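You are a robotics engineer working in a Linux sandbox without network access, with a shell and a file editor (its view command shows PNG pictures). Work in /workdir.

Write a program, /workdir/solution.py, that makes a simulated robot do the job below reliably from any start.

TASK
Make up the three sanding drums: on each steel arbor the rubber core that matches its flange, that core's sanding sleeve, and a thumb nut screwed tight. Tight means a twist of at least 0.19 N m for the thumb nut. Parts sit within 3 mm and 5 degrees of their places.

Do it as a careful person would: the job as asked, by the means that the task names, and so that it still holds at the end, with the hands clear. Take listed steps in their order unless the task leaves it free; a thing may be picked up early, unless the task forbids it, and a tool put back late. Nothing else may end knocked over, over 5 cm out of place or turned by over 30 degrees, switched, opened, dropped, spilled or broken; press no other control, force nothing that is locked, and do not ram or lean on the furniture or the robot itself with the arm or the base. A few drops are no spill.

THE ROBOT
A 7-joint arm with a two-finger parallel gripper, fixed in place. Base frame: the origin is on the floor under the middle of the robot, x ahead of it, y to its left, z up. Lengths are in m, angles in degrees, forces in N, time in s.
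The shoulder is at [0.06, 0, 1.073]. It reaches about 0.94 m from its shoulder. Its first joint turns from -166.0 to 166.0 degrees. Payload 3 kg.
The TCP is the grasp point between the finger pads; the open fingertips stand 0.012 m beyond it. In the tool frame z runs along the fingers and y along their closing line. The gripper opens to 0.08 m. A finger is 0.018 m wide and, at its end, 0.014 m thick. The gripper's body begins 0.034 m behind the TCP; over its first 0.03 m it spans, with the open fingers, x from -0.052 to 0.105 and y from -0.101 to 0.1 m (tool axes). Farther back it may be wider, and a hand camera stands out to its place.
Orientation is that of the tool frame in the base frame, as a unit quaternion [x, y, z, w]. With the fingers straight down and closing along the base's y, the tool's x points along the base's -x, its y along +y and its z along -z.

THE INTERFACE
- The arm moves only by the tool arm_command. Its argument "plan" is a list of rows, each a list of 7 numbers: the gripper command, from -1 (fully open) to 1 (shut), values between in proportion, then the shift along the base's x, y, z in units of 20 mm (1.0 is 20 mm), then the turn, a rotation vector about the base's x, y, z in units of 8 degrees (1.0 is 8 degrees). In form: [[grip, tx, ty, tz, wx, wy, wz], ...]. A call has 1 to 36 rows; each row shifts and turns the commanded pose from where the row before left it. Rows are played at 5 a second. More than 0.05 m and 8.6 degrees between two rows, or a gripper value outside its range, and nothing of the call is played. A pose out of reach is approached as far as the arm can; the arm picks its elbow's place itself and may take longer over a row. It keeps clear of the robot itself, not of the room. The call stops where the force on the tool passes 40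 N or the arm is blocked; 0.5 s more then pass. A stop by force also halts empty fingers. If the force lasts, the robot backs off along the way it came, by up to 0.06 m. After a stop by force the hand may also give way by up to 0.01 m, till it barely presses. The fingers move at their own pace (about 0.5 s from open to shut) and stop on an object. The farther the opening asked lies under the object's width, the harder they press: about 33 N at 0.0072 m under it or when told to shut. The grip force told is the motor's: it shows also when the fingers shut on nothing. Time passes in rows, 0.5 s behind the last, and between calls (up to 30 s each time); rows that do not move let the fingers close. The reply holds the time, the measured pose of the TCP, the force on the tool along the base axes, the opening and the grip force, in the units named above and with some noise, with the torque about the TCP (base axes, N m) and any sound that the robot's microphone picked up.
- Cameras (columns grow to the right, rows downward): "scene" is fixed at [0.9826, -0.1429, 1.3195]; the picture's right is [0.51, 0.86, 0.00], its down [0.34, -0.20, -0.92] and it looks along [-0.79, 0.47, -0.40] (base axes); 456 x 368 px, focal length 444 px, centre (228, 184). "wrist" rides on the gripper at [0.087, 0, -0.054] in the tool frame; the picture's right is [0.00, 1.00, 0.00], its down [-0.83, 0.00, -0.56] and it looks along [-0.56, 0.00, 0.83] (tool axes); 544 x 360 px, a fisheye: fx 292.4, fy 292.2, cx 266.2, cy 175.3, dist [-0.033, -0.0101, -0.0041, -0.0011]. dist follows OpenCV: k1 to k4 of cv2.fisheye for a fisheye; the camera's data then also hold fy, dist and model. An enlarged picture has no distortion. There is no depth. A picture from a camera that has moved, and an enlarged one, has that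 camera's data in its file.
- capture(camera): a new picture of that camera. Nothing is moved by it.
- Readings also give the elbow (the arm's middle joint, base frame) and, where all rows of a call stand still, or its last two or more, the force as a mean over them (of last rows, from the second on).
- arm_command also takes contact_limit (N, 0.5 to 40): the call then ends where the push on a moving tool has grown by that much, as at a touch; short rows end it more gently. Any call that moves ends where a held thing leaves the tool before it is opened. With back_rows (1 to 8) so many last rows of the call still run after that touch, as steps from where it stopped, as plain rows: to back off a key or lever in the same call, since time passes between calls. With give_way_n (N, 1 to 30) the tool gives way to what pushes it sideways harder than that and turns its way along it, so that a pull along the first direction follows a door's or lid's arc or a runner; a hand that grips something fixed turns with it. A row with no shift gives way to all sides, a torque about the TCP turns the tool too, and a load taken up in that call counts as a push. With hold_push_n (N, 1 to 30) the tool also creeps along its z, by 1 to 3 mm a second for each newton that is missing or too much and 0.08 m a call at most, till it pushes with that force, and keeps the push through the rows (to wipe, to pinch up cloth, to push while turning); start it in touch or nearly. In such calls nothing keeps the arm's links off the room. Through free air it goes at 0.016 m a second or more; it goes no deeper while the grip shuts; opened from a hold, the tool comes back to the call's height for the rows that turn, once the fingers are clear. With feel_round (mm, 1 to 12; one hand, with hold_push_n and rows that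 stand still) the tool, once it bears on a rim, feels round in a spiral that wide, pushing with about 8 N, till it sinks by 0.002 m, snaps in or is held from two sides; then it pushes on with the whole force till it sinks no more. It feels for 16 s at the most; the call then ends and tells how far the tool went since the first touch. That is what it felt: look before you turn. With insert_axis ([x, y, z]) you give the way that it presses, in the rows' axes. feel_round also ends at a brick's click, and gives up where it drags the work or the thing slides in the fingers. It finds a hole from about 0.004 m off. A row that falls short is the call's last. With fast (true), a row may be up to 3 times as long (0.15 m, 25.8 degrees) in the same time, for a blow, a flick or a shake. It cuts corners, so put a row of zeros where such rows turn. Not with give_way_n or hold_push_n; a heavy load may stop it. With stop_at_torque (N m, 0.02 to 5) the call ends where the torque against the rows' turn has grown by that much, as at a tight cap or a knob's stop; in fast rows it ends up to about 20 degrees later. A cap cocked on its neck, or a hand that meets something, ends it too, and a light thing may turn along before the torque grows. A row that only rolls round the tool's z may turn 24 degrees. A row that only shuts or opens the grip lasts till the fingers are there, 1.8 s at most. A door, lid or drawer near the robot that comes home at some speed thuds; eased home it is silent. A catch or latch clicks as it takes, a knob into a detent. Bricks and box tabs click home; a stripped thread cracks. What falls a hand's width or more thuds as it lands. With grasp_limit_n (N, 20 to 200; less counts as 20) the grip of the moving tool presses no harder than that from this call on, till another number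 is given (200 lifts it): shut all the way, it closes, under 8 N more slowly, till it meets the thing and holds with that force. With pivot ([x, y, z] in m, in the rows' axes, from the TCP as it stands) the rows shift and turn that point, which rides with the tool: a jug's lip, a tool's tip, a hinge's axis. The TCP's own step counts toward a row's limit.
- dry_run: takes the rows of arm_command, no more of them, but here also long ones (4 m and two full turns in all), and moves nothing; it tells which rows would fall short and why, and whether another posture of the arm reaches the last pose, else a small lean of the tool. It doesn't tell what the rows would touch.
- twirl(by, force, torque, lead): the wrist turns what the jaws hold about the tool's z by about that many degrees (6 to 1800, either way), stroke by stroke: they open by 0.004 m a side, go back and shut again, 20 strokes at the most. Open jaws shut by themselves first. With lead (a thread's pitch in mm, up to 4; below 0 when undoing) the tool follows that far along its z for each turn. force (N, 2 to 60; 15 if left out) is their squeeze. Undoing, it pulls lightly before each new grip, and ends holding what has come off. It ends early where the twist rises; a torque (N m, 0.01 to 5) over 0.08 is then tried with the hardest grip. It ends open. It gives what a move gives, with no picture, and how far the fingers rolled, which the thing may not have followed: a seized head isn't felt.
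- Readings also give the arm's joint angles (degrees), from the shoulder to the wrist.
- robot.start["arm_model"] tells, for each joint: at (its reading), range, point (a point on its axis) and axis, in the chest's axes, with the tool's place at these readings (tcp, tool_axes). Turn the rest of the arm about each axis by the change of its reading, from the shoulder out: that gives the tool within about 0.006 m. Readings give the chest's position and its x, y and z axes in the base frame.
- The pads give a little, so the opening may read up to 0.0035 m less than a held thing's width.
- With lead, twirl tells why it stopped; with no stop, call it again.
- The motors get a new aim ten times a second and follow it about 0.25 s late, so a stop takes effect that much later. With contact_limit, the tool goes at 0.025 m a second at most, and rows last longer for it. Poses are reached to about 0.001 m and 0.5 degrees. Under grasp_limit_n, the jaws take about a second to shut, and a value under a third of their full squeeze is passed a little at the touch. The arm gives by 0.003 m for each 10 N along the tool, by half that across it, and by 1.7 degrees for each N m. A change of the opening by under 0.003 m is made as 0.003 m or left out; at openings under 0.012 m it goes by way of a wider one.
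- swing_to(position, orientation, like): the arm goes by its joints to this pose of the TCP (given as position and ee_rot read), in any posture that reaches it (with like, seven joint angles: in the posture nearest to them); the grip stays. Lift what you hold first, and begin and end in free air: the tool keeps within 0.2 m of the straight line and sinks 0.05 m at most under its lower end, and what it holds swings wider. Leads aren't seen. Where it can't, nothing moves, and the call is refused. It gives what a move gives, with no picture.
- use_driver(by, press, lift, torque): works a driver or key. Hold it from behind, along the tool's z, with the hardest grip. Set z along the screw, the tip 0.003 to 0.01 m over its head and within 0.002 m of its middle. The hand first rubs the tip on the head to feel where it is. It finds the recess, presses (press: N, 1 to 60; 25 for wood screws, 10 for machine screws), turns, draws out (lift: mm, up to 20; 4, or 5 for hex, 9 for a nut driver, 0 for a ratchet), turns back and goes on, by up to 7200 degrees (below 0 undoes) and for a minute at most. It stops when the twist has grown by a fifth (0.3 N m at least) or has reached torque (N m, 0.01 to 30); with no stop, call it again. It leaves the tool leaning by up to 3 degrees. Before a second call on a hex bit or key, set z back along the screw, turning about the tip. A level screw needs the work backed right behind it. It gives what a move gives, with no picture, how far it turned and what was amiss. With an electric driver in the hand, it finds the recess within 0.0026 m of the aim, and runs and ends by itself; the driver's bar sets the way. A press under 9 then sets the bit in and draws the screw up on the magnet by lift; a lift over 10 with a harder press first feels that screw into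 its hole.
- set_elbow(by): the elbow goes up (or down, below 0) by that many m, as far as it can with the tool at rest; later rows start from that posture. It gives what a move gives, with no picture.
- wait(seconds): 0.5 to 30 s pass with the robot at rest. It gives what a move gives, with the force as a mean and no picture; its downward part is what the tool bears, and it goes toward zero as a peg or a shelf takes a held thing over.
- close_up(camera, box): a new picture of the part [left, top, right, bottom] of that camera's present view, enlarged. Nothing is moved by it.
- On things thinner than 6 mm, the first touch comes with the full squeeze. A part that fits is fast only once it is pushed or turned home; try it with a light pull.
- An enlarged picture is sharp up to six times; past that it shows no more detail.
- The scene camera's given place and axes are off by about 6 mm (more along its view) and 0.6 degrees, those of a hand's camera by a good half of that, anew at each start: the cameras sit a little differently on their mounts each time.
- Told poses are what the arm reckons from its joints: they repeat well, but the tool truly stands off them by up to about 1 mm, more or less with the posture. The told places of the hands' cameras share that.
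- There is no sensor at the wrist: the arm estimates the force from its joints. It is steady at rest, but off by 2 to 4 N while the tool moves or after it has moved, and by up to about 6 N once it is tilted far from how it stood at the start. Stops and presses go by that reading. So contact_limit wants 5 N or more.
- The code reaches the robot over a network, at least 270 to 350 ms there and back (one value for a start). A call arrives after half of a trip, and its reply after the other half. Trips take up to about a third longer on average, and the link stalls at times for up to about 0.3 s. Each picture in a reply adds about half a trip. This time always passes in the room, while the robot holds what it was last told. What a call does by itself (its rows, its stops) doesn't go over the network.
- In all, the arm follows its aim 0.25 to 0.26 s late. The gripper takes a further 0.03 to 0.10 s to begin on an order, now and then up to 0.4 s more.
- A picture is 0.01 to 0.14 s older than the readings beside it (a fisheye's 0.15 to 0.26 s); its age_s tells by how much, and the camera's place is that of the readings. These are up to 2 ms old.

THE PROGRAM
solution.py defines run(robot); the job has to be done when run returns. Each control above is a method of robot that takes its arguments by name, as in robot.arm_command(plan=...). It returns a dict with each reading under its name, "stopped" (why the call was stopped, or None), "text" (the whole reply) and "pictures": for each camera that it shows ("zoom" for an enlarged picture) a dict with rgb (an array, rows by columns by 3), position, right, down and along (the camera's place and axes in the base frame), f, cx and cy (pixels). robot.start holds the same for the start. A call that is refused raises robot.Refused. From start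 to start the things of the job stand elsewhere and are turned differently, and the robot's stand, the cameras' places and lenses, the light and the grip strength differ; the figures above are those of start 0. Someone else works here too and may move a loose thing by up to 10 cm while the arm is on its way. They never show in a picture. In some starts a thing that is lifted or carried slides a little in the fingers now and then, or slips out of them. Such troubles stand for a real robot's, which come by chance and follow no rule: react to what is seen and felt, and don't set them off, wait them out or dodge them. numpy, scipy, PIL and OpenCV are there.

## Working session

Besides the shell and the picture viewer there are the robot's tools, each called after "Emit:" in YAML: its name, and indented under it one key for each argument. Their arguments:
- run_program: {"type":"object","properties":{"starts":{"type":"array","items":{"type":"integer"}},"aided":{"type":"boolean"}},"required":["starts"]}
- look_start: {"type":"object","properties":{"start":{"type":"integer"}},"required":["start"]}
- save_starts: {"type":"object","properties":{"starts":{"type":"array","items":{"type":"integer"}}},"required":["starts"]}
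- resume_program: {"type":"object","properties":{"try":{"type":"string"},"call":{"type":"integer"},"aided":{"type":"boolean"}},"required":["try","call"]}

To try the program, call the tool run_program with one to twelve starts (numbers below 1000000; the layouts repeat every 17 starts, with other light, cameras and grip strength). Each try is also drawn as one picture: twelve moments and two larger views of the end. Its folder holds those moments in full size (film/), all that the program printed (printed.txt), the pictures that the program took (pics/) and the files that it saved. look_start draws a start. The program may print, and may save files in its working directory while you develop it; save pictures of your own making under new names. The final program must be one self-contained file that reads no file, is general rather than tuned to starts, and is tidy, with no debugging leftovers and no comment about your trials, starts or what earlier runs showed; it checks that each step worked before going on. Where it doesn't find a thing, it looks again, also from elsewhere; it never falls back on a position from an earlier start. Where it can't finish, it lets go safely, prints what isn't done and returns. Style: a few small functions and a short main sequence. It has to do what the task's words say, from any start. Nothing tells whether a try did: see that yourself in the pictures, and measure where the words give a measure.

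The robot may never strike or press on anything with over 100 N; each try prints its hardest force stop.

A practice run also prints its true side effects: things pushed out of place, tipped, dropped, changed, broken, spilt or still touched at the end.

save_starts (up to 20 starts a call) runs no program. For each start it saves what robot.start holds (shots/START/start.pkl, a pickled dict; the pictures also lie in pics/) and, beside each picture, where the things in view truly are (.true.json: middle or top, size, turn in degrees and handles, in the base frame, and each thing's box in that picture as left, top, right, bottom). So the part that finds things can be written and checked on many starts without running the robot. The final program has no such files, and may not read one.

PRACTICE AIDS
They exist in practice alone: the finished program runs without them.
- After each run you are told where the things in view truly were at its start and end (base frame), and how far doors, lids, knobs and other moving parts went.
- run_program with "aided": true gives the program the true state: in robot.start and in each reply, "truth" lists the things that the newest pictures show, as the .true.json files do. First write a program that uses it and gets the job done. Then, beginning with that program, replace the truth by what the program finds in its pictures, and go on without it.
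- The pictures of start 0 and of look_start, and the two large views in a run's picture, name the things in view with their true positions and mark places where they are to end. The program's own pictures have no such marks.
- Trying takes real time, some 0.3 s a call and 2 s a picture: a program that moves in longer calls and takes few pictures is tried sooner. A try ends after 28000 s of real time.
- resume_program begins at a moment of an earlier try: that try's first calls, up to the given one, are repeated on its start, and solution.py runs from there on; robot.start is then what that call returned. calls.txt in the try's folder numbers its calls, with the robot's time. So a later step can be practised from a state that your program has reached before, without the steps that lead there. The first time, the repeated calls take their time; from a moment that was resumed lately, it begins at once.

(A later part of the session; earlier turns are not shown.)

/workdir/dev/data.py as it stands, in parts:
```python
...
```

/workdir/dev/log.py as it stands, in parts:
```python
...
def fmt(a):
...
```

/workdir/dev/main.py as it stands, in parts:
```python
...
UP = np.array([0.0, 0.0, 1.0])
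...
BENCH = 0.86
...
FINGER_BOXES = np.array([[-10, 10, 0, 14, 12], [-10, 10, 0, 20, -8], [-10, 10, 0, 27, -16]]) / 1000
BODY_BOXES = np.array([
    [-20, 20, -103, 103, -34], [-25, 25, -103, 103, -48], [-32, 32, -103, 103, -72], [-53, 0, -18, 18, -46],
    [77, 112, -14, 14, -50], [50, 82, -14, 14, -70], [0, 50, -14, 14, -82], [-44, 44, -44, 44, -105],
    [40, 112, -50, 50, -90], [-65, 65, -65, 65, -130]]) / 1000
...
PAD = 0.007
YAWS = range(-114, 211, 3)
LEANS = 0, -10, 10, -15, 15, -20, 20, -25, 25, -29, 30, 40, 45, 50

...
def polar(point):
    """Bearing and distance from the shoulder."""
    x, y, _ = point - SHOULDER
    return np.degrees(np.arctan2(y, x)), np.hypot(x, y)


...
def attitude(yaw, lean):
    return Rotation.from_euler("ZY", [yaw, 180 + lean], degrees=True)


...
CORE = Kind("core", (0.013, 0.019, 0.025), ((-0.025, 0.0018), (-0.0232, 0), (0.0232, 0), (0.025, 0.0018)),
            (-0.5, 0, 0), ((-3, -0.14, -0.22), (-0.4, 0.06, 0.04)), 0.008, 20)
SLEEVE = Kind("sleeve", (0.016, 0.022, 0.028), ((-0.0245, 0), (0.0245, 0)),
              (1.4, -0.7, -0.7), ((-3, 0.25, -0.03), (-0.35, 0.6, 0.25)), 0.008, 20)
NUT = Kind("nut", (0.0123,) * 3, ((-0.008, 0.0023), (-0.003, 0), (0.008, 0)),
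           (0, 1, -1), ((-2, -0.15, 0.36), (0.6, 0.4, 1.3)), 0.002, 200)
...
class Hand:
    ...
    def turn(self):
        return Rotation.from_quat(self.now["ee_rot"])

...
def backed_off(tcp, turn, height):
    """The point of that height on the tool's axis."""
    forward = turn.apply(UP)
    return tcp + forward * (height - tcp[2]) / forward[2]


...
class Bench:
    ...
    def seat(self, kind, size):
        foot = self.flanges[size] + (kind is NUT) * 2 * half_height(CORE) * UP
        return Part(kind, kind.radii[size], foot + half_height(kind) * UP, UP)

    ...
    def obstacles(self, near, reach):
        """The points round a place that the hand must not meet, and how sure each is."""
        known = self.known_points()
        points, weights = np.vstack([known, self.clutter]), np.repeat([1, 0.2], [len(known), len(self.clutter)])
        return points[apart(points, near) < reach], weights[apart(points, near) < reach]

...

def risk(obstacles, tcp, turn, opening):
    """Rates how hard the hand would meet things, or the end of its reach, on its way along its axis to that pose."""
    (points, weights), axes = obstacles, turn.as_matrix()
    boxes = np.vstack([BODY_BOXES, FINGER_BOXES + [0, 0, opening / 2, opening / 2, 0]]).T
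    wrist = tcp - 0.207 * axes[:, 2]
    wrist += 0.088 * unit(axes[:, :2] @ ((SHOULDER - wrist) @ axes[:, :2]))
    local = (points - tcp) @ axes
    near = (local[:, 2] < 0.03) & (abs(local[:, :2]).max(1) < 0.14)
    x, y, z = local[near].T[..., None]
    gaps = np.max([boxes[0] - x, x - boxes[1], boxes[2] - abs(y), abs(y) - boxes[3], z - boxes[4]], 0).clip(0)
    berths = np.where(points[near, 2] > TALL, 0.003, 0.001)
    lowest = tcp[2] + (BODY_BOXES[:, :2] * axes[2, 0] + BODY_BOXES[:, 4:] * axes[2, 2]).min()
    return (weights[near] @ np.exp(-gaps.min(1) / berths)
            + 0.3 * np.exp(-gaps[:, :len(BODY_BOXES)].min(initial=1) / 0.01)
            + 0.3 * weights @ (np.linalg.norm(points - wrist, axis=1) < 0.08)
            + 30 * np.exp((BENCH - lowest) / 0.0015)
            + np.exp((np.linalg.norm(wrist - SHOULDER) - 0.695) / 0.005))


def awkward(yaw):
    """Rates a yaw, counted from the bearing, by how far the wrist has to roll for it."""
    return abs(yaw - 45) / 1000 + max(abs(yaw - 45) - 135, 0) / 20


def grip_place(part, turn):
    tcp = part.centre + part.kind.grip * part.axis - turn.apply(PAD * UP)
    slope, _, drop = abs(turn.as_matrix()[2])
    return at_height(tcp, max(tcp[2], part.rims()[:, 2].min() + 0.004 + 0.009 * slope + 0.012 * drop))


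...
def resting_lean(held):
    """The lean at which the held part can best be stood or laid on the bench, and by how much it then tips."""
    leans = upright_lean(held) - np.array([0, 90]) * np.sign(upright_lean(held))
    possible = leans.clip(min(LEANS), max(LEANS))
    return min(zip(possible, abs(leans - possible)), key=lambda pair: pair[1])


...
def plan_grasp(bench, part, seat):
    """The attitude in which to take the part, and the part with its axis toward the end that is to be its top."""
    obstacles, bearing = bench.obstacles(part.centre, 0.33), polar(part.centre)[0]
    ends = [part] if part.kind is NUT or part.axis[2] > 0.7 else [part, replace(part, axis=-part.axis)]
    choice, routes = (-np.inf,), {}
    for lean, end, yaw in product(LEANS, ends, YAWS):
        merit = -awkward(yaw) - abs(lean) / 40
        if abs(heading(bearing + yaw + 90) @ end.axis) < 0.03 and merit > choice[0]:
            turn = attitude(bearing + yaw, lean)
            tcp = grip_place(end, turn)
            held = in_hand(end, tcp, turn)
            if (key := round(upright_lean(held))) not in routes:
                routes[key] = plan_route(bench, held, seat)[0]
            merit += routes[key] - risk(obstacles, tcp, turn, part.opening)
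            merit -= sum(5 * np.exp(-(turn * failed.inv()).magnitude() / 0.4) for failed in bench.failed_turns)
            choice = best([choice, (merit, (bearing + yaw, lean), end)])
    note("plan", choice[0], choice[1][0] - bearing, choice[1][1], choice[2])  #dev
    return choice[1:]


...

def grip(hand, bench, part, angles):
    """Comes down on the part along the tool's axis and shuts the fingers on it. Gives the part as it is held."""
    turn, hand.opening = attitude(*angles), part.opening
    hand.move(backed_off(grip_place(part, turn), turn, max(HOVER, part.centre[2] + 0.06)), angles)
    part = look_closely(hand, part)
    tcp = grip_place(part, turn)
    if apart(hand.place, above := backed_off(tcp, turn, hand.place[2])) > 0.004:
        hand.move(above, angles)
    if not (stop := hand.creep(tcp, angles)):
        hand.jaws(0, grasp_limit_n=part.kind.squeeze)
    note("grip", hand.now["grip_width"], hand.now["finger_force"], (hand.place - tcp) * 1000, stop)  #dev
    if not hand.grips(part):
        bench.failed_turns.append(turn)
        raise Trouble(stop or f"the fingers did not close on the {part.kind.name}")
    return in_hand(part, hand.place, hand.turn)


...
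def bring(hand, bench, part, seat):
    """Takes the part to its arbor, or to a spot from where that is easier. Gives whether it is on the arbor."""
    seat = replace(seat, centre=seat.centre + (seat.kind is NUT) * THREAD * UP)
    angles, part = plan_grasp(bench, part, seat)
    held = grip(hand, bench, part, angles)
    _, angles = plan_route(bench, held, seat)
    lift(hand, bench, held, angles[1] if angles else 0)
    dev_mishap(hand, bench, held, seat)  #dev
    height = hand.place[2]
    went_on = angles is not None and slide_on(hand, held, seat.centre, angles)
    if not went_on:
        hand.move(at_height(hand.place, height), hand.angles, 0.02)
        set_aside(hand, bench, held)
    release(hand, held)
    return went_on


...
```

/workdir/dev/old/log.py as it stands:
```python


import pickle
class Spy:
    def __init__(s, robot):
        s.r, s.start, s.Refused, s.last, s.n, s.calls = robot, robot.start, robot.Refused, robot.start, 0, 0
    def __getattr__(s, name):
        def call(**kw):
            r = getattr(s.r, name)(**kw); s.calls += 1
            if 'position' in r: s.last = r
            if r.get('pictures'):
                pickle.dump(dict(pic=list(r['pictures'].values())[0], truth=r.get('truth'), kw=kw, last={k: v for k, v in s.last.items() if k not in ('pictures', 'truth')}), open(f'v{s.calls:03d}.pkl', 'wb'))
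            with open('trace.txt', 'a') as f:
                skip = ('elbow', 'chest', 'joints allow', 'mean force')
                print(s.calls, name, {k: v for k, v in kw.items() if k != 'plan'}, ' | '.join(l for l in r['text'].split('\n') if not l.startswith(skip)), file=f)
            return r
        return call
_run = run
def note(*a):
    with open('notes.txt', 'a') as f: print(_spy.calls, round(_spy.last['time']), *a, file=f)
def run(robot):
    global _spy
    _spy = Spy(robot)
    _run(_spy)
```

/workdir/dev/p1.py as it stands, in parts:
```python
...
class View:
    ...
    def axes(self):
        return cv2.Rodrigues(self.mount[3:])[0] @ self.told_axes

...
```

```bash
def twist(hand, nut):
    """Nudges the nut on by a few degrees and gives the twist with which it holds against that."""
    hand.jaws(0, grasp_limit_n=NUT.squeeze)
    hand.play([[0, 0, 0, 0, 0, -4]])
    loaded = hand.now["wrist_torque"][2]
    hand.jaws(nut.opening)
    note("   twist", loaded - hand.now["wrist_torque"][2], dev_nut(hand))  #dev
    return loaded - hand.now["wrist_torque"][2]


def tighten(hand, bench, nut, seat):
    """Screws the nut down on the core, till it is felt to be tight."""
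    angles = polar(seat.centre)[0] + 90, 0
    home = seat.centre[2] + grip(hand, bench, nut, angles).centre[2]
    for _ in range(6):
        hand.now = hand.robot.twirl(by=1440, force=15, torque=0.6, lead=PITCH_MM)
        note("twirl", (hand.place[2] - home) * 1000, hand.now.get("fingers rolled"), hand.now["stopped"], dev_nut(hand))  #dev
        if hand.now["grip_width"] < nut.radius or hand.place[2] < home - 0.003:
            break
        if hand.place[2] < home + 0.002 and any(twist(hand, nut) > TIGHT for _ in range(8)):
            return release(hand, nut)
    raise Trouble("the nut did not come tight")


def seated(part, seat, slack):
    """Whether the part is on its arbor, and no higher than that over its seat."""
    return part.axis[2] > 0.99 and apart(part.centre, seat.centre) < 0.003 and part.centre[2] < seat.centre[2] + slack


def confirm(hand, seat, rise=0):
    """Checks from above that the part is on its arbor, that high over its seat."""
    part = replace(seat, centre=seat.centre + rise * UP)
    hand.move(at_height(seat.centre, HOVER), (hand.angles[0], 0))
    views = [hand.zoom(part.centre, part.radius + 0.04)]
    support, found = fit_part(part, views, (0.003, 0.002, 0.001), np.diag([0.0003, 0.0003, 0.003]))
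    note("confirm", support, found, (found.centre - part.centre) * 1000)  #dev
    if support < 0.3 or not seated(found, part, 0.003):
        raise Trouble(f"the {seat.kind.name} is not seen in its place")
    return part


def search(hand, bench, seat, stops):
    """Looks over the bench again and then closely at whatever might be the part, the nearest first."""
    last_seen, views = hand.place, survey(hand, bench.middle, stops)
    masks = {kind: {view: coloured(view, kind, []) for view in views} for kind in KINDS}
    note("still", *[colour_share(part, masks[part.kind]) for part in bench.loose])  #dev
    bench.loose = [part for part in bench.loose if colour_share(part, masks[part.kind]) > 0.3]
    bench.map_clutter(views)
    masks = {view: coloured(view, seat.kind, bench.loose + bench.fitted) for view in views}
    spots = colour_spots(masks, bench.grid, np.arange(0.008, 0.1, 0.008), seat.radius)
    spots = list(spots); note("spots", *[x for s, p in sorted(spots, key=lambda e: -e[0] + apart(e[1], last_seen))[:6] for x in (s, p * 1000)])  #dev
    for spot in ranked((share - apart(spot, last_seen), spot) for share, spot in spots)[:4]:
        support, part = inspect(hand, bench, replace(seat, centre=spot))
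        if support > 0.4:
            bench.account_for(part)
            return part
    raise Trouble(f"the {seat.kind.name} was not found")


def let_go(hand, part):
    """Sets down what the hand may still hold, and gets clear."""
    if hand.grips(part):
        hand.creep(at_height(hand.place, BENCH + 0.02), hand.angles)
    release(hand, part)


def fit(hand, bench, seat):
    """Gets one part home on its arbor, finding it anew after each mishap. Gives whether that was done."""
    part = next((part for part in bench.loose if (part.kind, part.radius) == (seat.kind, seat.radius)), None)
    bench.loose, bench.failed_turns = [other for other in bench.loose if other is not part], []
    rise = THREAD if seat.kind is NUT else 0
    for attempt in range(7):
        try:
            part = part or search(hand, bench, seat, 6 - attempt % 2)
            if not seated(part, seat, rise + 0.003):
                part = bring(hand, bench, part, seat) and confirm(hand, seat, rise)
            if part and seat.kind is NUT:
                tighten(hand, bench, part, seat)
                confirm(hand, seat)
            if part:
                bench.fitted.append(seat)
                return True
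        except Trouble as trouble:
            print(f"Trouble with a {seat.kind.name}: {trouble}")
            note("TROUBLE", trouble)  #dev
            part = None
            let_go(hand, seat)
    return False


def run(robot):
    hand = Hand(robot)
    bench = Bench(hand)
    todo = [list(KINDS) for _ in SIZES]
    for _, kind, size in product(range(2), KINDS, range(len(SIZES))):
        if todo[size][:1] == [kind] and fit(hand, bench, bench.seat(kind, size)):
            todo[size].remove(kind)
    hand.withdraw(BENCH + 0.3)
    for name, kinds in zip(SIZES, todo):
        print(f"The {name} drum", f"is not done: {', '.join(kind.name for kind in kinds)}." if kinds else "is done.")
E
cat > log.py <<'E'


import pickle, re, time
class Spy:
    def __init__(s, robot):
        s.r, s.start, s.Refused, s.last, s.n, s.calls, s.truth = robot, robot.start, robot.Refused, robot.start, 0, 0, None
    def __getattr__(s, name):
        def call(**kw):
            r = getattr(s.r, name)(**kw); s.calls += 1
            if 'position' in r: s.last = r
            if r.get('pictures'):
                s.truth = r.get('truth')
                pickle.dump(dict(pic=list(r['pictures'].values())[0], truth=r.get('truth'), kw=kw, last={k: v for k, v in s.last.items() if k not in ('pictures', 'truth')}), open(f'v{s.calls:04d}.pkl', 'wb'))
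            with open('trace.txt', 'a') as f:
                skip = ('elbow', 'chest', 'joints allow', 'mean force')
                print(s.calls, name, {k: v for k, v in kw.items() if k != 'plan'}, ' | '.join(l for l in r['text'].split('\n') if not l.startswith(skip)), file=f)
            return r
        return call
def true_of(p):
    T = [t for t in _spy.truth or [] if p.kind.name in t['name']]
    return min(T, key=lambda t: np.linalg.norm(t['centre'] - p.centre)) if T else None
def fmt(a):
    if isinstance(a, Part):
        t = true_of(a)
        tail = f" err {fmt((a.centre - t['centre']) * 1000)} truetilt {t.get('tilt')}" if t and np.linalg.norm(t['centre'] - a.centre) < 0.03 else ''
        return f"<{a.kind.name}{a.radius * 2000:.0f} {fmt(a.centre * 1000)} tilt {np.degrees(np.arccos(np.clip(a.axis[2], -1, 1))):.0f}{tail}>"
    if isinstance(a, np.ndarray): return '[' + ' '.join('%.1f' % x for x in a.ravel()) + ']'
    if isinstance(a, (float, np.floating)): return '%.3g' % a
    return re.sub(r'; the commanded pose.*|stopped in row \d+: ', '', str(a))[:110]
def note(*a):
    with open('notes.txt', 'a') as f: print(_spy.calls, round(_spy.last['time']), *map(fmt, a), file=f)
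def dump(**kw): pickle.dump(kw, open('cal.pkl', 'wb'))
def dev_hold(hand, held):
    part = replace(held, centre=hand.place + hand.turn.apply(held.centre), axis=hand.turn.apply(held.axis))
    if DEV.get('hold'):
        hand.zoom(part.centre, part.radius + 0.035)
        part = replace(held, centre=hand.place + hand.turn.apply(held.centre), axis=hand.turn.apply(held.axis))
        note('hold', part, held.centre * 1000, held.axis * 100)
def dev_nut(hand):
    if not DEV.get('nut'): return ''
    _spy.capture(camera='wrist'); t = true_of(Part(NUT, 0, hand.place, UP))
    return t and (t['centre'][2], t['yaw'], t['tilt'])
_mishaps = set()
def dev_mishap(hand, bench, held, seat):
    key = held.kind.name, round(seat.centre[0], 2), round(seat.centre[1], 2)
    if key in _mishaps or _rng.random() > DEV.get('mishap', 0): return _mishaps.add(key)
    _mishaps.add(key)
    place = hand.place + _rng.random() * (at_height(seat.centre, hand.place[2]) - hand.place)
    hand.move(place, (hand.angles[0], _rng.uniform(0, 40)))
    note('MISHAP')
    hand.jaws(held.opening)
    raise Trouble('practice drop')
if DEV.get('notwirl'):
    def tighten(hand, bench, nut, seat): seat.centre = nut.centre
_run = run
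def run(robot):
    global _spy, _rng
    _spy = Spy(robot); _rng = np.random.default_rng(int(robot.start['pictures']['wrist']['rgb'].sum()))
    _run(_spy)
E
cat > build.sh <<'E'
# usage: build.sh clean | build.sh "hold=1,nut=1"
cd /workdir/dev
if [ "$1" = clean ]; then grep -v '#dev$' main.py > ../solution.py; else (cat main.py; echo "DEV = dict($1)"; cat log.py) > ../solution.py; fi
python3 -m py_compile ../solution.py; wc -l ../solution.py
E
cat > data.py <<'E'
import pickle,glob,cv2,numpy as np,sys,re,time
np.set_printoptions(precision=2,suppress=True,linewidth=170)
def source():
    import types
    m=types.ModuleType('m'); sys.modules['m']=m; g=m.__dict__
    exec(open('/workdir/dev/main.py').read()+'\nDEV={}\n'+open('/workdir/dev/log.py').read(),g)
    class S: truth=None
    g['_spy']=S; g['note']=lambda *a: print(*map(g['fmt'],a)); g['dump']=lambda **k:0
    return {k:v for k,v in g.items() if not k.startswith('__')}
G=source(); globals().update(G)
def pics(run):
    return {int(re.search(r'v(\d+)\.pkl',f)[1]):f for f in glob.glob(run+'/v*.pkl')}
def views_of(run,calls):
    cal=pickle.load(open(run+'/cal.pkl','rb')); P=pics(run); V=[]
    for c in calls:
        d=pickle.load(open(P[c],'rb')); v=View(d['pic'],np.array(d['last']['position']),cal['mount']); v.truth=d['truth']; v.last=d['last']; V.append(v)
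    G['_spy'].truth=[t for v in V for t in v.truth or []]
    return V
def last_views(run,end=99999,n=15):
    return views_of(run,sorted(c for c in pics(run) if c<=end)[-n:])
def bench_of(run,views):
    cal=pickle.load(open(run+'/cal.pkl','rb')); m=sys.modules['m']
    m.find_rack=lambda h: cal['flanges']; m.survey=lambda *a: views
    class H: mount=cal['mount']
    return Bench(H)
RUNS=sorted(glob.glob('/workdir/runs/015_*'))
def crop(view,parts,half=None,tone=None,size=270):
    px=view.project(parts[0].outline(view.eye)); c=px.mean(0); half=half or np.abs(px-c).max()*1.5
    s=size/(2*half); M=np.float32([[s,0,size/2-s*c[0]],[0,s,size/2-s*c[1]]])
    im=np.ascontiguousarray(view.picture['rgb'][...,::-1])
    if tone is not None:
        t=np.nan_to_num(view.logs@tone); t=t-np.median(t); im=cv2.cvtColor(np.uint8(np.clip(60+t*300,0,255)),cv2.COLOR_GRAY2BGR)
    im=cv2.warpAffine(im,M,(size,size),flags=cv2.INTER_CUBIC)
    for p,col in zip(parts,[(0,255,0),(255,0,255),(255,255,0)]):
        for q in view.project(p.outline(view.eye)): cv2.circle(im,tuple(np.int32((q-c)*s+size/2).tolist()),1,col,-1)
    return im
def sheet(ims,cols,name='/tmp/m.png'):
    ims=list(ims)
    while len(ims)%cols: ims.append(ims[0]*0)
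    cv2.imwrite(name,np.vstack([np.hstack(ims[i:i+cols]) for i in range(0,len(ims),cols)]))
E
sh build.sh "hold=1,nut=1"; cd ..; df -h . | tail -1; du -sh runs
cat > /tmp/a.py <<'E'
import sys; sys.path.insert(0,'/workdir/dev')
from data import *
m=sys.modules['m']; n=m.note; m.note=lambda *a: 0
for r in RUNS:
    V=last_views(r); t=time.time(); b=bench_of(r,V); t1=time.time()
    out=[]
    for kind in KINDS:
        for size in range(3):
            seat=b.seat(kind,size); p=next(p for p in b.loose if (p.kind,p.radius)==(kind,seat.radius)); b.loose.remove(p)
            e=np.linalg.norm(true_of(p)['centre']-p.centre)
            m.note=lambda *a: out.append('%.1f/%d/%d'%(-a[1],a[2],a[3])+('' if e<0.004 else ' ERR%d'%(e*1000)))
            plan_grasp(b,p,replace(seat,centre=seat.centre+(kind is NUT)*THREAD*UP)); b.fitted.append(seat)
    m.note=lambda *a: 0
    print(r[-7:],'%.0fs %.0fs'%(t1-t,time.time()-t1),*out)
E
python3 /tmp/a.py
```

```text
927 ../solution.py
/dev/vda        252G  3.5G   78G   5% /
2.1G	runs
_start1 3s 3s 0.1/45/0 0.1/48/0 0.3/45/-10 0.2/-18/0 0.2/-3/0 0.4/27/-10 0.1/48/0 0.1/66/0 1.3/-9/10
start11 4s 2s 0.1/66/0 0.1/45/0 0.1/9/0 0.3/33/0 0.1/33/0 0.1/27/0 0.8/3/-15 0.4/3/-10 0.1/90/0
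start12 3s 2s 0.1/48/0 0.1/42/0 0.2/113/0 0.1/39/0 0.1/32/0 0.1/39/0 0.6/180/10 0.5/3/-10 0.0/75/0
start13 3s 3s 0.1/18/0 0.1/42/0 0.6/3/-15 0.1/69/0 2.4/186/45 0.1/69/0 0.2/-30/0 0.6/138/15 0.1/-6/0
start16 3s 1s 0.1/42/0 0.2/-21/0 0.1/45/0 0.1/54/0 0.6/174/-10 0.1/24/0 0.6/156/10 0.3/150/0 0.0/45/0
_start2 3s 2s 0.1/45/0 0.8/6/-25 0.2/6/0 0.2/30/0 0.2/45/0 0.1/45/0 0.1/-15/0 0.1/30/0 1.2/150/10
_start3 3s 3s 0.1/44/0 0.1/45/0 0.1/15/0 1.0/9/-29 0.1/45/0 0.2/0/0 0.1/9/0 0.1/111/0 0.9/-21/10
_start4 3s 1s 0.2/-27/0 0.2/45/0 0.1/44/0 0.1/45/0 0.2/45/0 0.2/147/0 0.1/9/0 0.0/39/0 0.1/101/0
_start6 3s 1s 0.1/63/0 0.1/44/0 0.2/-24/0 0.1/57/0 0.1/15/0 0.2/0/0 0.3/36/0 0.1/45/0 0.2/-18/0
_start7 3s 2s 0.2/45/0 0.1/45/0 0.1/45/0 0.1/45/0 0.1/60/0 0.1/30/0 11.6/33/-29 0.2/-3/0 0.3/180/0
_start9 3s 1s 0.1/45/0 0.1/6/0 0.1/53/0 0.2/-33/0 0.1/45/0 0.1/45/0 0.2/-15/0 0.1/-9/0 0.1/-30/0
```

```bash
cd /workdir; cat > /tmp/a.py <<'E'
import sys; sys.path.insert(0,'/workdir/dev')
from data import *
m=sys.modules['m']; n=m.note; m.note=lambda *a: 0
r='runs/015_start7'
V=last_views(r); b=bench_of(r,V)
p=max([p for p in b.loose if p.kind is NUT],key=lambda p:(p.centre-b.middle)@b.axes[1]); print((p.centre-b.middle)@b.axes.T*1000, polar(p.centre), b.axes)
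b.loose=[q for q in b.loose if q.kind is NUT and q is not p]; b.fitted=[b.seat(k,s) for k in (CORE,SLEEVE) for s in range(3)]
ob=b.obstacles(p.centre,0.33); be=polar(p.centre)[0]
def gap(points,tcp,turn):
    boxes = np.vstack([BODY_BOXES, FINGER_BOXES + [0, 0, p.opening / 2, p.opening / 2, 0]]).T
    x,y,z=((points-tcp)@turn.as_matrix()).T[...,None]
    g=np.max([boxes[0] - x, x - boxes[1], boxes[2] - abs(y), abs(y) - boxes[3], z - boxes[4]], 0)
    i,j=np.unravel_index(g.argmin(),g.shape); return g[i,j]*1000,j,(points[i]-b.middle)@b.axes.T*1000
res=[]
for lean in list(range(-35,-10,2))+list(range(20,61,2)):
    for yaw in YAWS:
        t=attitude(be+yaw,lean); tcp=grip_place(p,t)
        res.append((risk(ob,tcp,t,p.opening),lean,yaw,gap(ob[0][ob[1]==1],tcp,t),gap(ob[0][ob[1]<1],tcp,t)))
for e in sorted(res,key=lambda e:e[0])[:14]+sorted(res,key=lambda e:-e[3][0])[:14]: print('%.1f'%e[0],e[1],e[2],*map(fmt,e[3]),'|',*map(fmt,e[4]))
E
python3 /tmp/a.py
```

```text
[ 92.23 153.26   8.  ] (np.float64(-93.32735365148675), np.float64(0.7682304750409665)) [[-1.  0.  0.]
 [-0. -1.  0.]
 [ 0.  0.  1.]]
9.2 -31 33 -5.93 2 [190.0 170.0 120.0] | 12.9 4 [123.0 45.0 12.0]
10.9 -29 33 -9.67 2 [190.0 170.0 120.0] | 12.9 4 [123.0 45.0 12.0]
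12.0 -31 36 -10.1 2 [190.0 170.0 120.0] | 17.4 12 [57.0 99.0 4.0]
12.6 52 -114 -6.17 8 [155.1 170.0 120.0] | -4.7 0 [249.0 183.0 112.0]
14.4 -29 36 -11.7 2 [190.0 170.0 120.0] | 16.6 10 [48.0 159.0 4.0]
14.8 54 -114 -4.21 8 [155.1 170.0 120.0] | -4.7 0 [249.0 183.0 112.0]
15.3 -27 33 -10.4 2 [183.0 170.0 120.0] | 12.9 4 [123.0 45.0 12.0]
16.4 -31 39 -13.8 2 [190.0 170.0 120.0] | 17.3 12 [57.0 96.0 4.0]
16.7 50 -114 -6.28 8 [155.1 170.0 120.0] | -4.7 0 [249.0 183.0 112.0]
16.9 52 -111 -7.92 8 [155.1 170.0 120.0] | -11.4 0 [249.0 183.0 112.0]
18.2 54 -111 -6 8 [155.1 170.0 120.0] | -11.4 0 [249.0 183.0 112.0]
19.4 -27 36 -14.4 2 [183.0 170.0 120.0] | 15.7 10 [48.0 159.0 4.0]
19.5 -29 39 -14.5 2 [183.0 170.0 120.0] | 17.4 10 [48.0 159.0 4.0]
20.6 -25 33 -14.1 2 [183.0 170.0 120.0] | 12.9 4 [123.0 45.0 12.0]
526.7 -35 33 1.43 2 [190.0 170.0 120.0] | 12.9 4 [123.0 45.0 12.0]
36.5 -33 33 -2.23 2 [190.0 170.0 120.0] | 12.9 4 [123.0 45.0 12.0]
527.8 -35 36 -2.53 2 [190.0 170.0 120.0] | 16.2 12 [54.0 99.0 4.0]
907.7 60 -114 -3 8 [162.1 170.0 120.0] | -4.7 2 [249.0 183.0 112.0]
38.2 56 -114 -3.09 8 [162.1 170.0 120.0] | -4.7 0 [249.0 183.0 112.0]
173.7 58 -114 -3.09 8 [162.1 170.0 120.0] | -4.7 1 [249.0 183.0 112.0]
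14.8 54 -114 -4.21 8 [155.1 170.0 120.0] | -4.7 0 [249.0 183.0 112.0]
910.7 60 -111 -5.06 8 [162.1 170.0 120.0] | -11.4 2 [249.0 183.0 112.0]
559.1 -35 30 -5.3 8 [112.7 13.1 73.1] | 7.18 4 [123.0 45.0 12.0]
63.3 -33 30 -5.3 8 [112.7 13.1 73.1] | 7.18 4 [123.0 45.0 12.0]
35.0 -31 30 -5.3 8 [112.7 13.1 73.1] | 7.18 4 [123.0 45.0 12.0]
64.1 -19 18 -5.35 8 [102.3 18.3 74.1] | 9.02 10 [48.0 159.0 4.0]
36.1 -29 30 -5.37 2 [190.0 170.0 120.0] | 7.18 4 [123.0 45.0 12.0]
66.0 -19 15 -5.4 8 [102.3 18.3 74.1] | 9.84 10 [48.0 159.0 4.0]
```

```bash
cd /workdir; cat > /tmp/b.py <<'E'
exec(open('/tmp/a.py').read().split('res=[]')[0])
def low(tcp,t):
    ax=t.as_matrix(); return min((tcp+ax@[x,y,bx[4]])[2]-BENCH for bx in BODY_BOXES for x in bx[:2] for y in (-bx[3],bx[3]))*1000
for name,fitted in (('drums',b.fitted),('bare',[])):
  b.fitted=fitted; ob=b.obstacles(p.centre,0.2); P=ob[0][ob[1]==1]
  for dx,dz,roll in ((0,0,0),(0.005,0,0),(-0.005,0,0),(0,0.004,0),(0.005,0.004,0),(0,0,8),(0,0,-8)):
    res=[]
    for lean in list(range(-35,-10,1))+list(range(40,61,2)):
        for yaw in range(-180,180,2):
            if lean<0 and abs(yaw)>70 or lean>0 and abs(yaw)<70: continue
            t=attitude(be+yaw,lean)*Rotation.from_euler('x',roll,degrees=True); tcp=grip_place(p,t)+t.apply([dx,0,0])*[1,1,0]+dz*UP
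            g=gap(P,tcp,t); res.append((min(g[0],low(tcp,t)),lean,yaw,g,low(tcp,t)))
    for e in sorted(res,key=lambda e:-e[0])[:2]: print(name,dx,dz,roll,'|','%.1f'%e[0],e[1],e[2],*map(fmt,e[3]),fmt(e[4]))
E
python3 /tmp/b.py; grep -n "nut" runs/016_start7/notes.txt | cut -c1-200
```

```text
[ 92.23 153.26   8.  ] (np.float64(-93.32735365148675), np.float64(0.7682304750409665)) [[-1.  0.  0.]
 [-0. -1.  0.]
 [ 0.  0.  1.]]
drums 0 0 0 | -0.0 56 -118 0.499 8 [155.1 170.0 120.0] -0.0445
drums 0 0 0 | -0.6 54 -120 -0.554 0 [102.9 23.7 73.1] 2.49
drums 0.005 0 0 | -0.1 -33 34 -0.0746 2 [190.0 170.0 120.0] -0.1
drums 0.005 0 0 | -0.6 56 -120 -0.554 0 [102.9 23.7 73.1] -0.0445
drums -0.005 0 0 | 0.6 54 -118 0.595 8 [162.1 170.0 120.0] 2.49
drums -0.005 0 0 | -0.0 56 -118 0.595 8 [162.1 170.0 120.0] -0.0445
drums 0 0.004 0 | 0.6 54 -118 0.595 8 [162.1 170.0 120.0] 6.49
drums 0 0.004 0 | 0.6 58 -118 0.595 8 [162.1 170.0 120.0] 1.42
drums 0.005 0.004 0 | 0.6 58 -118 0.595 8 [162.1 170.0 120.0] 1.42
drums 0.005 0.004 0 | 0.4 56 -118 0.417 8 [155.1 170.0 120.0] 3.96
drums 0 0 8 | -2.3 56 -130 -2.28 8 [162.1 170.0 120.0] -1.76
drums 0 0 8 | -3.6 54 -130 -3.58 8 [162.1 170.0 120.0] 0.691
drums 0 0 -8 | 1.9 -31 26 1.89 8 [112.7 13.1 73.1] 1.91
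drums 0 0 -8 | 1.7 -30 26 1.68 8 [112.7 13.1 73.1] 3.98
bare 0 0 0 | 2.5 54 -132 2.85 4 [99.4 170.0 120.0] 2.49
bare 0 0 0 | 2.5 54 -130 3.08 4 [99.4 170.0 120.0] 2.49
bare 0.005 0 0 | 2.0 54 -132 1.97 4 [92.4 170.0 120.0] 2.49
bare 0.005 0 0 | 1.9 -32 30 1.86 4 [135.0 33.0 21.0] 2
bare -0.005 0 0 | 3.1 52 -130 3.08 4 [99.4 170.0 120.0] 5.04
bare -0.005 0 0 | 2.9 52 -128 2.87 4 [92.4 170.0 120.0] 5.04
bare 0 0.004 0 | 4.0 56 -130 5.31 4 [99.4 170.0 120.0] 3.96
bare 0 0.004 0 | 4.0 56 -128 4.81 4 [99.4 170.0 120.0] 3.96
bare 0.005 0.004 0 | 3.6 56 -124 3.64 4 [99.4 170.0 120.0] 3.96
bare 0.005 0.004 0 | 3.5 56 -132 3.48 4 [99.4 170.0 120.0] 3.96
bare 0 0 8 | 1.4 -21 4 1.38 3 [92.4 170.0 120.0] 22.6
bare 0 0 8 | 1.4 -21 6 1.36 3 [92.4 170.0 120.0] 22.6
bare 0 0 -8 | 3.5 50 -122 3.48 1 [71.5 33.0 21.0] 5.6
bare 0 0 -8 | 2.3 -30 26 2.28 2 [190.0 170.0 120.0] 3.98
3:75 103 nut [(np.float64(0.99), 0.0123, [0.1382, -0.5467, 0.8683]), (np.float64(0.97), 0.0123, [0.0156, -0.7672, 0.8683]), (np.float64(0.96), 0.0123, [0.2049, -0.5373, 0.8683]), (np.float64(0.56), 0.
52:194 301 plan nut 0.0123 -0.43 180 0
53:198 309 close nut 0.0123 1.0 0.83 [ 138.  -546.9  868.3] [-0.1 -0.3  0. ]
59:214 337 close nut 0.0123 1.0 0.79 [ 183.4 -612.4  949.8] [-1.5  1.3  0. ]
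60:214 337 plan nut 0.0123 -4.06 36 -29
61:218 343 close nut 0.0123 1.0 0.83 [  14.4 -766.3  868.3] [-1.2  0.8  0. ]
65:269 415 nut [(np.float64(0.98), 0.0123, [0.2051, -0.5374, 0.8683]), (np.float64(0.97), 0.0123, [0.0154, -0.7673, 0.8683]), (np.float64(0.55), 0.0123, [-0.3562, -0.7445, 0.8683])]
66:269 415 plan nut 0.0123 -0.24 -69 0
67:273 427 close nut 0.0123 1.0 0.87 [ 205.4 -536.   868.3] [0.3 1.5 0. ]
73:289 454 close nut 0.0123 1.0 0.85 [ 106.4 -612.5  949.8] [-1.4  1.2  0. ]
74:289 454 plan nut 0.0123 -4.47 36 -29
75:293 460 close nut 0.0123 1.0 0.83 [  14.4 -766.2  868.3] [-1.   1.1  0. ]
79:344 531 nut [(np.float64(0.98), 0.0123, [0.0154, -0.7671, 0.8683]), (np.float64(0.54), 0.0123, [-0.357, -0.745, 0.8683])]
80:344 531 plan nut 0.0123 -3.43 36 -29
81:348 542 close nut 0.0123 1.0 0.85 [  14.1 -765.9  868.3] [-1.3  1.3  0. ]
85:399 615 nut [(np.float64(0.98), 0.0123, [0.0154, -0.7673, 0.8683]), (np.float64(0.56), 0.0123, [-0.3564, -0.7446, 0.8683])]
```

```bash
cd /workdir; cat > /tmp/b.py <<'E'
exec(open('/tmp/a.py').read().split('res=[]')[0])
def gap(points,tcp,turn,op):
    boxes = np.vstack([BODY_BOXES, FINGER_BOXES + [0, 0, op / 2, op / 2, 0]]).T
    x,y,z=((points-tcp)@turn.as_matrix()).T[...,None]
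    g=np.max([boxes[0] - x, x - boxes[1], boxes[2] - abs(y), abs(y) - boxes[3], z - boxes[4]], 0)
    i,j=np.unravel_index(g.argmin(),g.shape); return g[i,j]*1000,j,(points[i]-b.middle)@b.axes.T*1000
def low(tcp,t):
    ax=t.as_matrix(); return min((tcp+ax@[x,y,bx[4]])[2]-BENCH for bx in BODY_BOXES for x in bx[:2] for y in (-bx[3],bx[3]))*1000
ob=b.obstacles(p.centre,0.2); P=ob[0][ob[1]==1]
for dy,dz in ((0.022,0),(-0.022,0),(0.022,0.003),(-0.022,0.003)):
    res=[]; op=0.08
    for lean in list(range(-35,-10,1))+list(range(30,61,2)):
        for yaw in range(-180,180,2):
            if lean<0 and abs(yaw)>80 or lean>0 and abs(yaw)<70: continue
            t=attitude(be+yaw,lean); tcp=grip_place(p,t)+t.apply([0,dy,0])+dz*UP
            g=gap(P,tcp,t,op); res.append((min(g[0],low(tcp,t)),lean,yaw,g,low(tcp,t)))
    for sg in (1,-1):
      for e in sorted([e for e in res if e[1]*sg>0],key=lambda e:-e[0])[:2]: print(dy,dz,'|','%.1f'%e[0],e[1],e[2],*map(fmt,e[3]),fmt(e[4]))
E
python3 /tmp/b.py; sed -n 60,63p runs/016_start7/notes.txt | cut -c1-200; sed -n 219,221p runs/016_start7/trace.txt | cut -c1-400
```

```text
[ 92.23 153.26   8.  ] (np.float64(-93.32735365148675), np.float64(0.7682304750409665)) [[-1.  0.  0.]
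 [-0. -1.  0.]
 [ 0.  0.  1.]]
0.022 0 | -1.7 42 146 -1.68 4 [120.3 170.0 120.0] 17.7
0.022 0 | -2.0 42 148 -1.98 4 [120.3 170.0 120.0] 17.7
0.022 0 | -4.3 -35 42 -3.03 2 [176.1 170.0 120.0] -4.29
0.022 0 | -4.9 -34 42 -4.91 2 [176.1 170.0 120.0] -2.2
-0.022 0 | -0.2 56 -100 -0.205 1 [105.3 22.0 73.1] -0.0445
-0.022 0 | -0.6 56 -98 -0.64 8 [148.2 170.0 120.0] -0.0445
-0.022 0 | 3.8 -31 26 3.79 3 [127.3 170.0 120.0] 4.1
-0.022 0 | 2.2 -30 26 2.24 3 [127.3 170.0 120.0] 6.19
0.022 0.003 | 0.2 42 146 0.159 7 [77.5 26.0 73.1] 20.7
0.022 0.003 | -0.3 42 144 -0.346 2 [105.3 22.0 73.1] 20.7
0.022 0.003 | -4.7 -35 42 -4.75 2 [176.1 170.0 120.0] -1.29
0.022 0.003 | -4.9 -20 -2 -4.88 8 [75.0 19.3 74.1] 30
-0.022 0.003 | 0.0 42 -142 0.0263 4 [64.5 170.0 120.0] 20.7
-0.022 0.003 | -0.3 58 -100 -0.282 1 [105.3 22.0 73.1] 0.421
-0.022 0.003 | 3.7 -32 26 3.73 3 [127.3 170.0 120.0] 5
-0.022 0.003 | 2.9 -33 26 5.19 3 [127.3 170.0 120.0] 2.9
214 337 plan nut 0.0123 -4.06 36 -29
218 343 close nut 0.0123 1.0 0.83 [  14.4 -766.3  868.3] [-1.2  0.8  0. ]
219 347 TROUBLE stopped in row 12: the force on the tool changed by as much as was asked; the commanded pose now lies on the row's line, as far along as the tool got
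269 415 core [(np.float64(0.66), 0.019, [0.643, -0.7178, 0.8853]), (np.float64(0.64), 0.019, [0.6421, -0.7172, 0.8853])]
219 arm_command {'contact_limit': 8} time: 346.8 | position: [-0.003, -0.7383, 0.934] | ee_rot: [0.466, 0.848, -0.122, 0.221] | contact_force: [1.5, -0.8, 1.1] | wrist_torque: [0.34, -0.13, -0.19] | grip_width: 0.0371 | finger_force: 0.1 | joint angles: [-109.7, 34.7, 15.4, 98.5, 22.3, 27.0, -59.2] | stopped in row 12: the force on the tool changed by as much as was asked; the commanded pose now l
220 wait {'seconds': 0.5} time: 348.1 | position: [-0.0029, -0.7382, 0.9341] | ee_rot: [0.466, 0.848, -0.121, 0.221] | contact_force: [1.4, 0.3, 0.9] | wrist_torque: [0.28, -0.14, -0.26] | grip_width: 0.0371 | finger_force: 0.1 | joint angles: [-109.8, 34.7, 15.4, 98.5, 22.3, 27.1, -59.2]
221 capture {'camera': 'wrist'} taken
```

```bash
cd /workdir/dev; python3 - <<'E'
s=open('main.py').read()
def rep(a,b):
    global s
    assert s.count(a)==1,(s.count(a),a); s=s.replace(a,b)
rep("LEANS = 0, -10, 10, -15, 15, -20, 20, -25, 25, -29, 30, 40, 45, 50","LEANS = 0, -10, 10, -15, 15, -20, 20, -25, 25, -28, -31, 30, 40, 45, 50\nSWEEP = 0.0215  # in a tight place a nut is met off centre, and one finger sweeps it this far to the middle")
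rep("def risk(obstacles, tcp, turn, opening):","def risk(obstacles, tcp, turn, opening, sweep=0):")
rep("opening / 2, opening / 2, 0]]).T","opening / 2, opening / 2 + abs(sweep), 0]]).T")
rep("""def grip_place(part, turn):
    tcp = part.centre + part.kind.grip * part.axis - turn.apply(PAD * UP)""","""def grip_place(part, turn, sweep):
    tcp = part.centre + part.kind.grip * part.axis - turn.apply([0, sweep, PAD])""")
rep("possible = leans.clip(min(LEANS), max(LEANS))","possible = leans.clip(-28, 50)")
rep('''"""The attitude in which to take the part, and the part with its axis toward the end that is to be its top."""''','''"""The part with its axis toward the end that is to be its top, and the attitude and sweep to take it with."""''')
rep("""    for lean, end, yaw in product(LEANS, ends, YAWS):
        merit = -awkward(yaw) - abs(lean) / 40
""","""    for sweep, lean, end, yaw in product((0, SWEEP, -SWEEP) if part.kind is NUT else [0], LEANS, ends, YAWS):
        merit = -awkward(yaw) - abs(lean) / 40 - 2 * bool(sweep)
""")
rep("tcp = grip_place(end, turn)","tcp = grip_place(end, turn, sweep)")
rep("risk(obstacles, tcp, turn, part.opening)","risk(obstacles, tcp, turn, part.opening, sweep)")
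rep("(merit, (bearing + yaw, lean), end)])","(merit, end, (bearing + yaw, lean), sweep)])")
rep("choice[1][0] - bearing, choice[1][1], choice[2])","choice[2][0] - bearing, choice[2][1], choice[3], choice[1])")
rep("def grip(hand, bench, part, angles):","def grip(hand, bench, part, angles, sweep=0):")
rep("attitude(*angles), part.opening\n","attitude(*angles), part.opening + 2 * abs(sweep)\n")
rep("backed_off(grip_place(part, turn), turn","backed_off(grip_place(part, turn, sweep), turn")
rep("    tcp = grip_place(part, turn)\n","    tcp = grip_place(part, turn, sweep)\n")
rep("""    angles, part = plan_grasp(bench, part, seat)
    held = grip(hand, bench, part, angles)
""","""    held = grip(hand, bench, *plan_grasp(bench, part, seat))
""")
open('main.py','w').write(s)
E
cat > ed.py <<'E'
s=open('/workdir/dev/main.py').read()
def rep(a,b):
    global s
    assert s.count(a)==1,(s.count(a),a); s=s.replace(a,b); open('/workdir/dev/main.py','w').write(s)
def fn(name,new):
    """replace a whole top-level function or method"""
    import re
    global s
    m=re.search(r'^( *)def %s\(.*\n(?:\1 +.*\n|\n(?=\1 +\S))*'%name,s,re.M); assert m,name
    s=s[:m.start()]+new.lstrip('\n')+s[m.end():]; open('/workdir/dev/main.py','w').write(s)
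E
sh build.sh "hold=1,nut=1"
```

```text
927 ../solution.py
```

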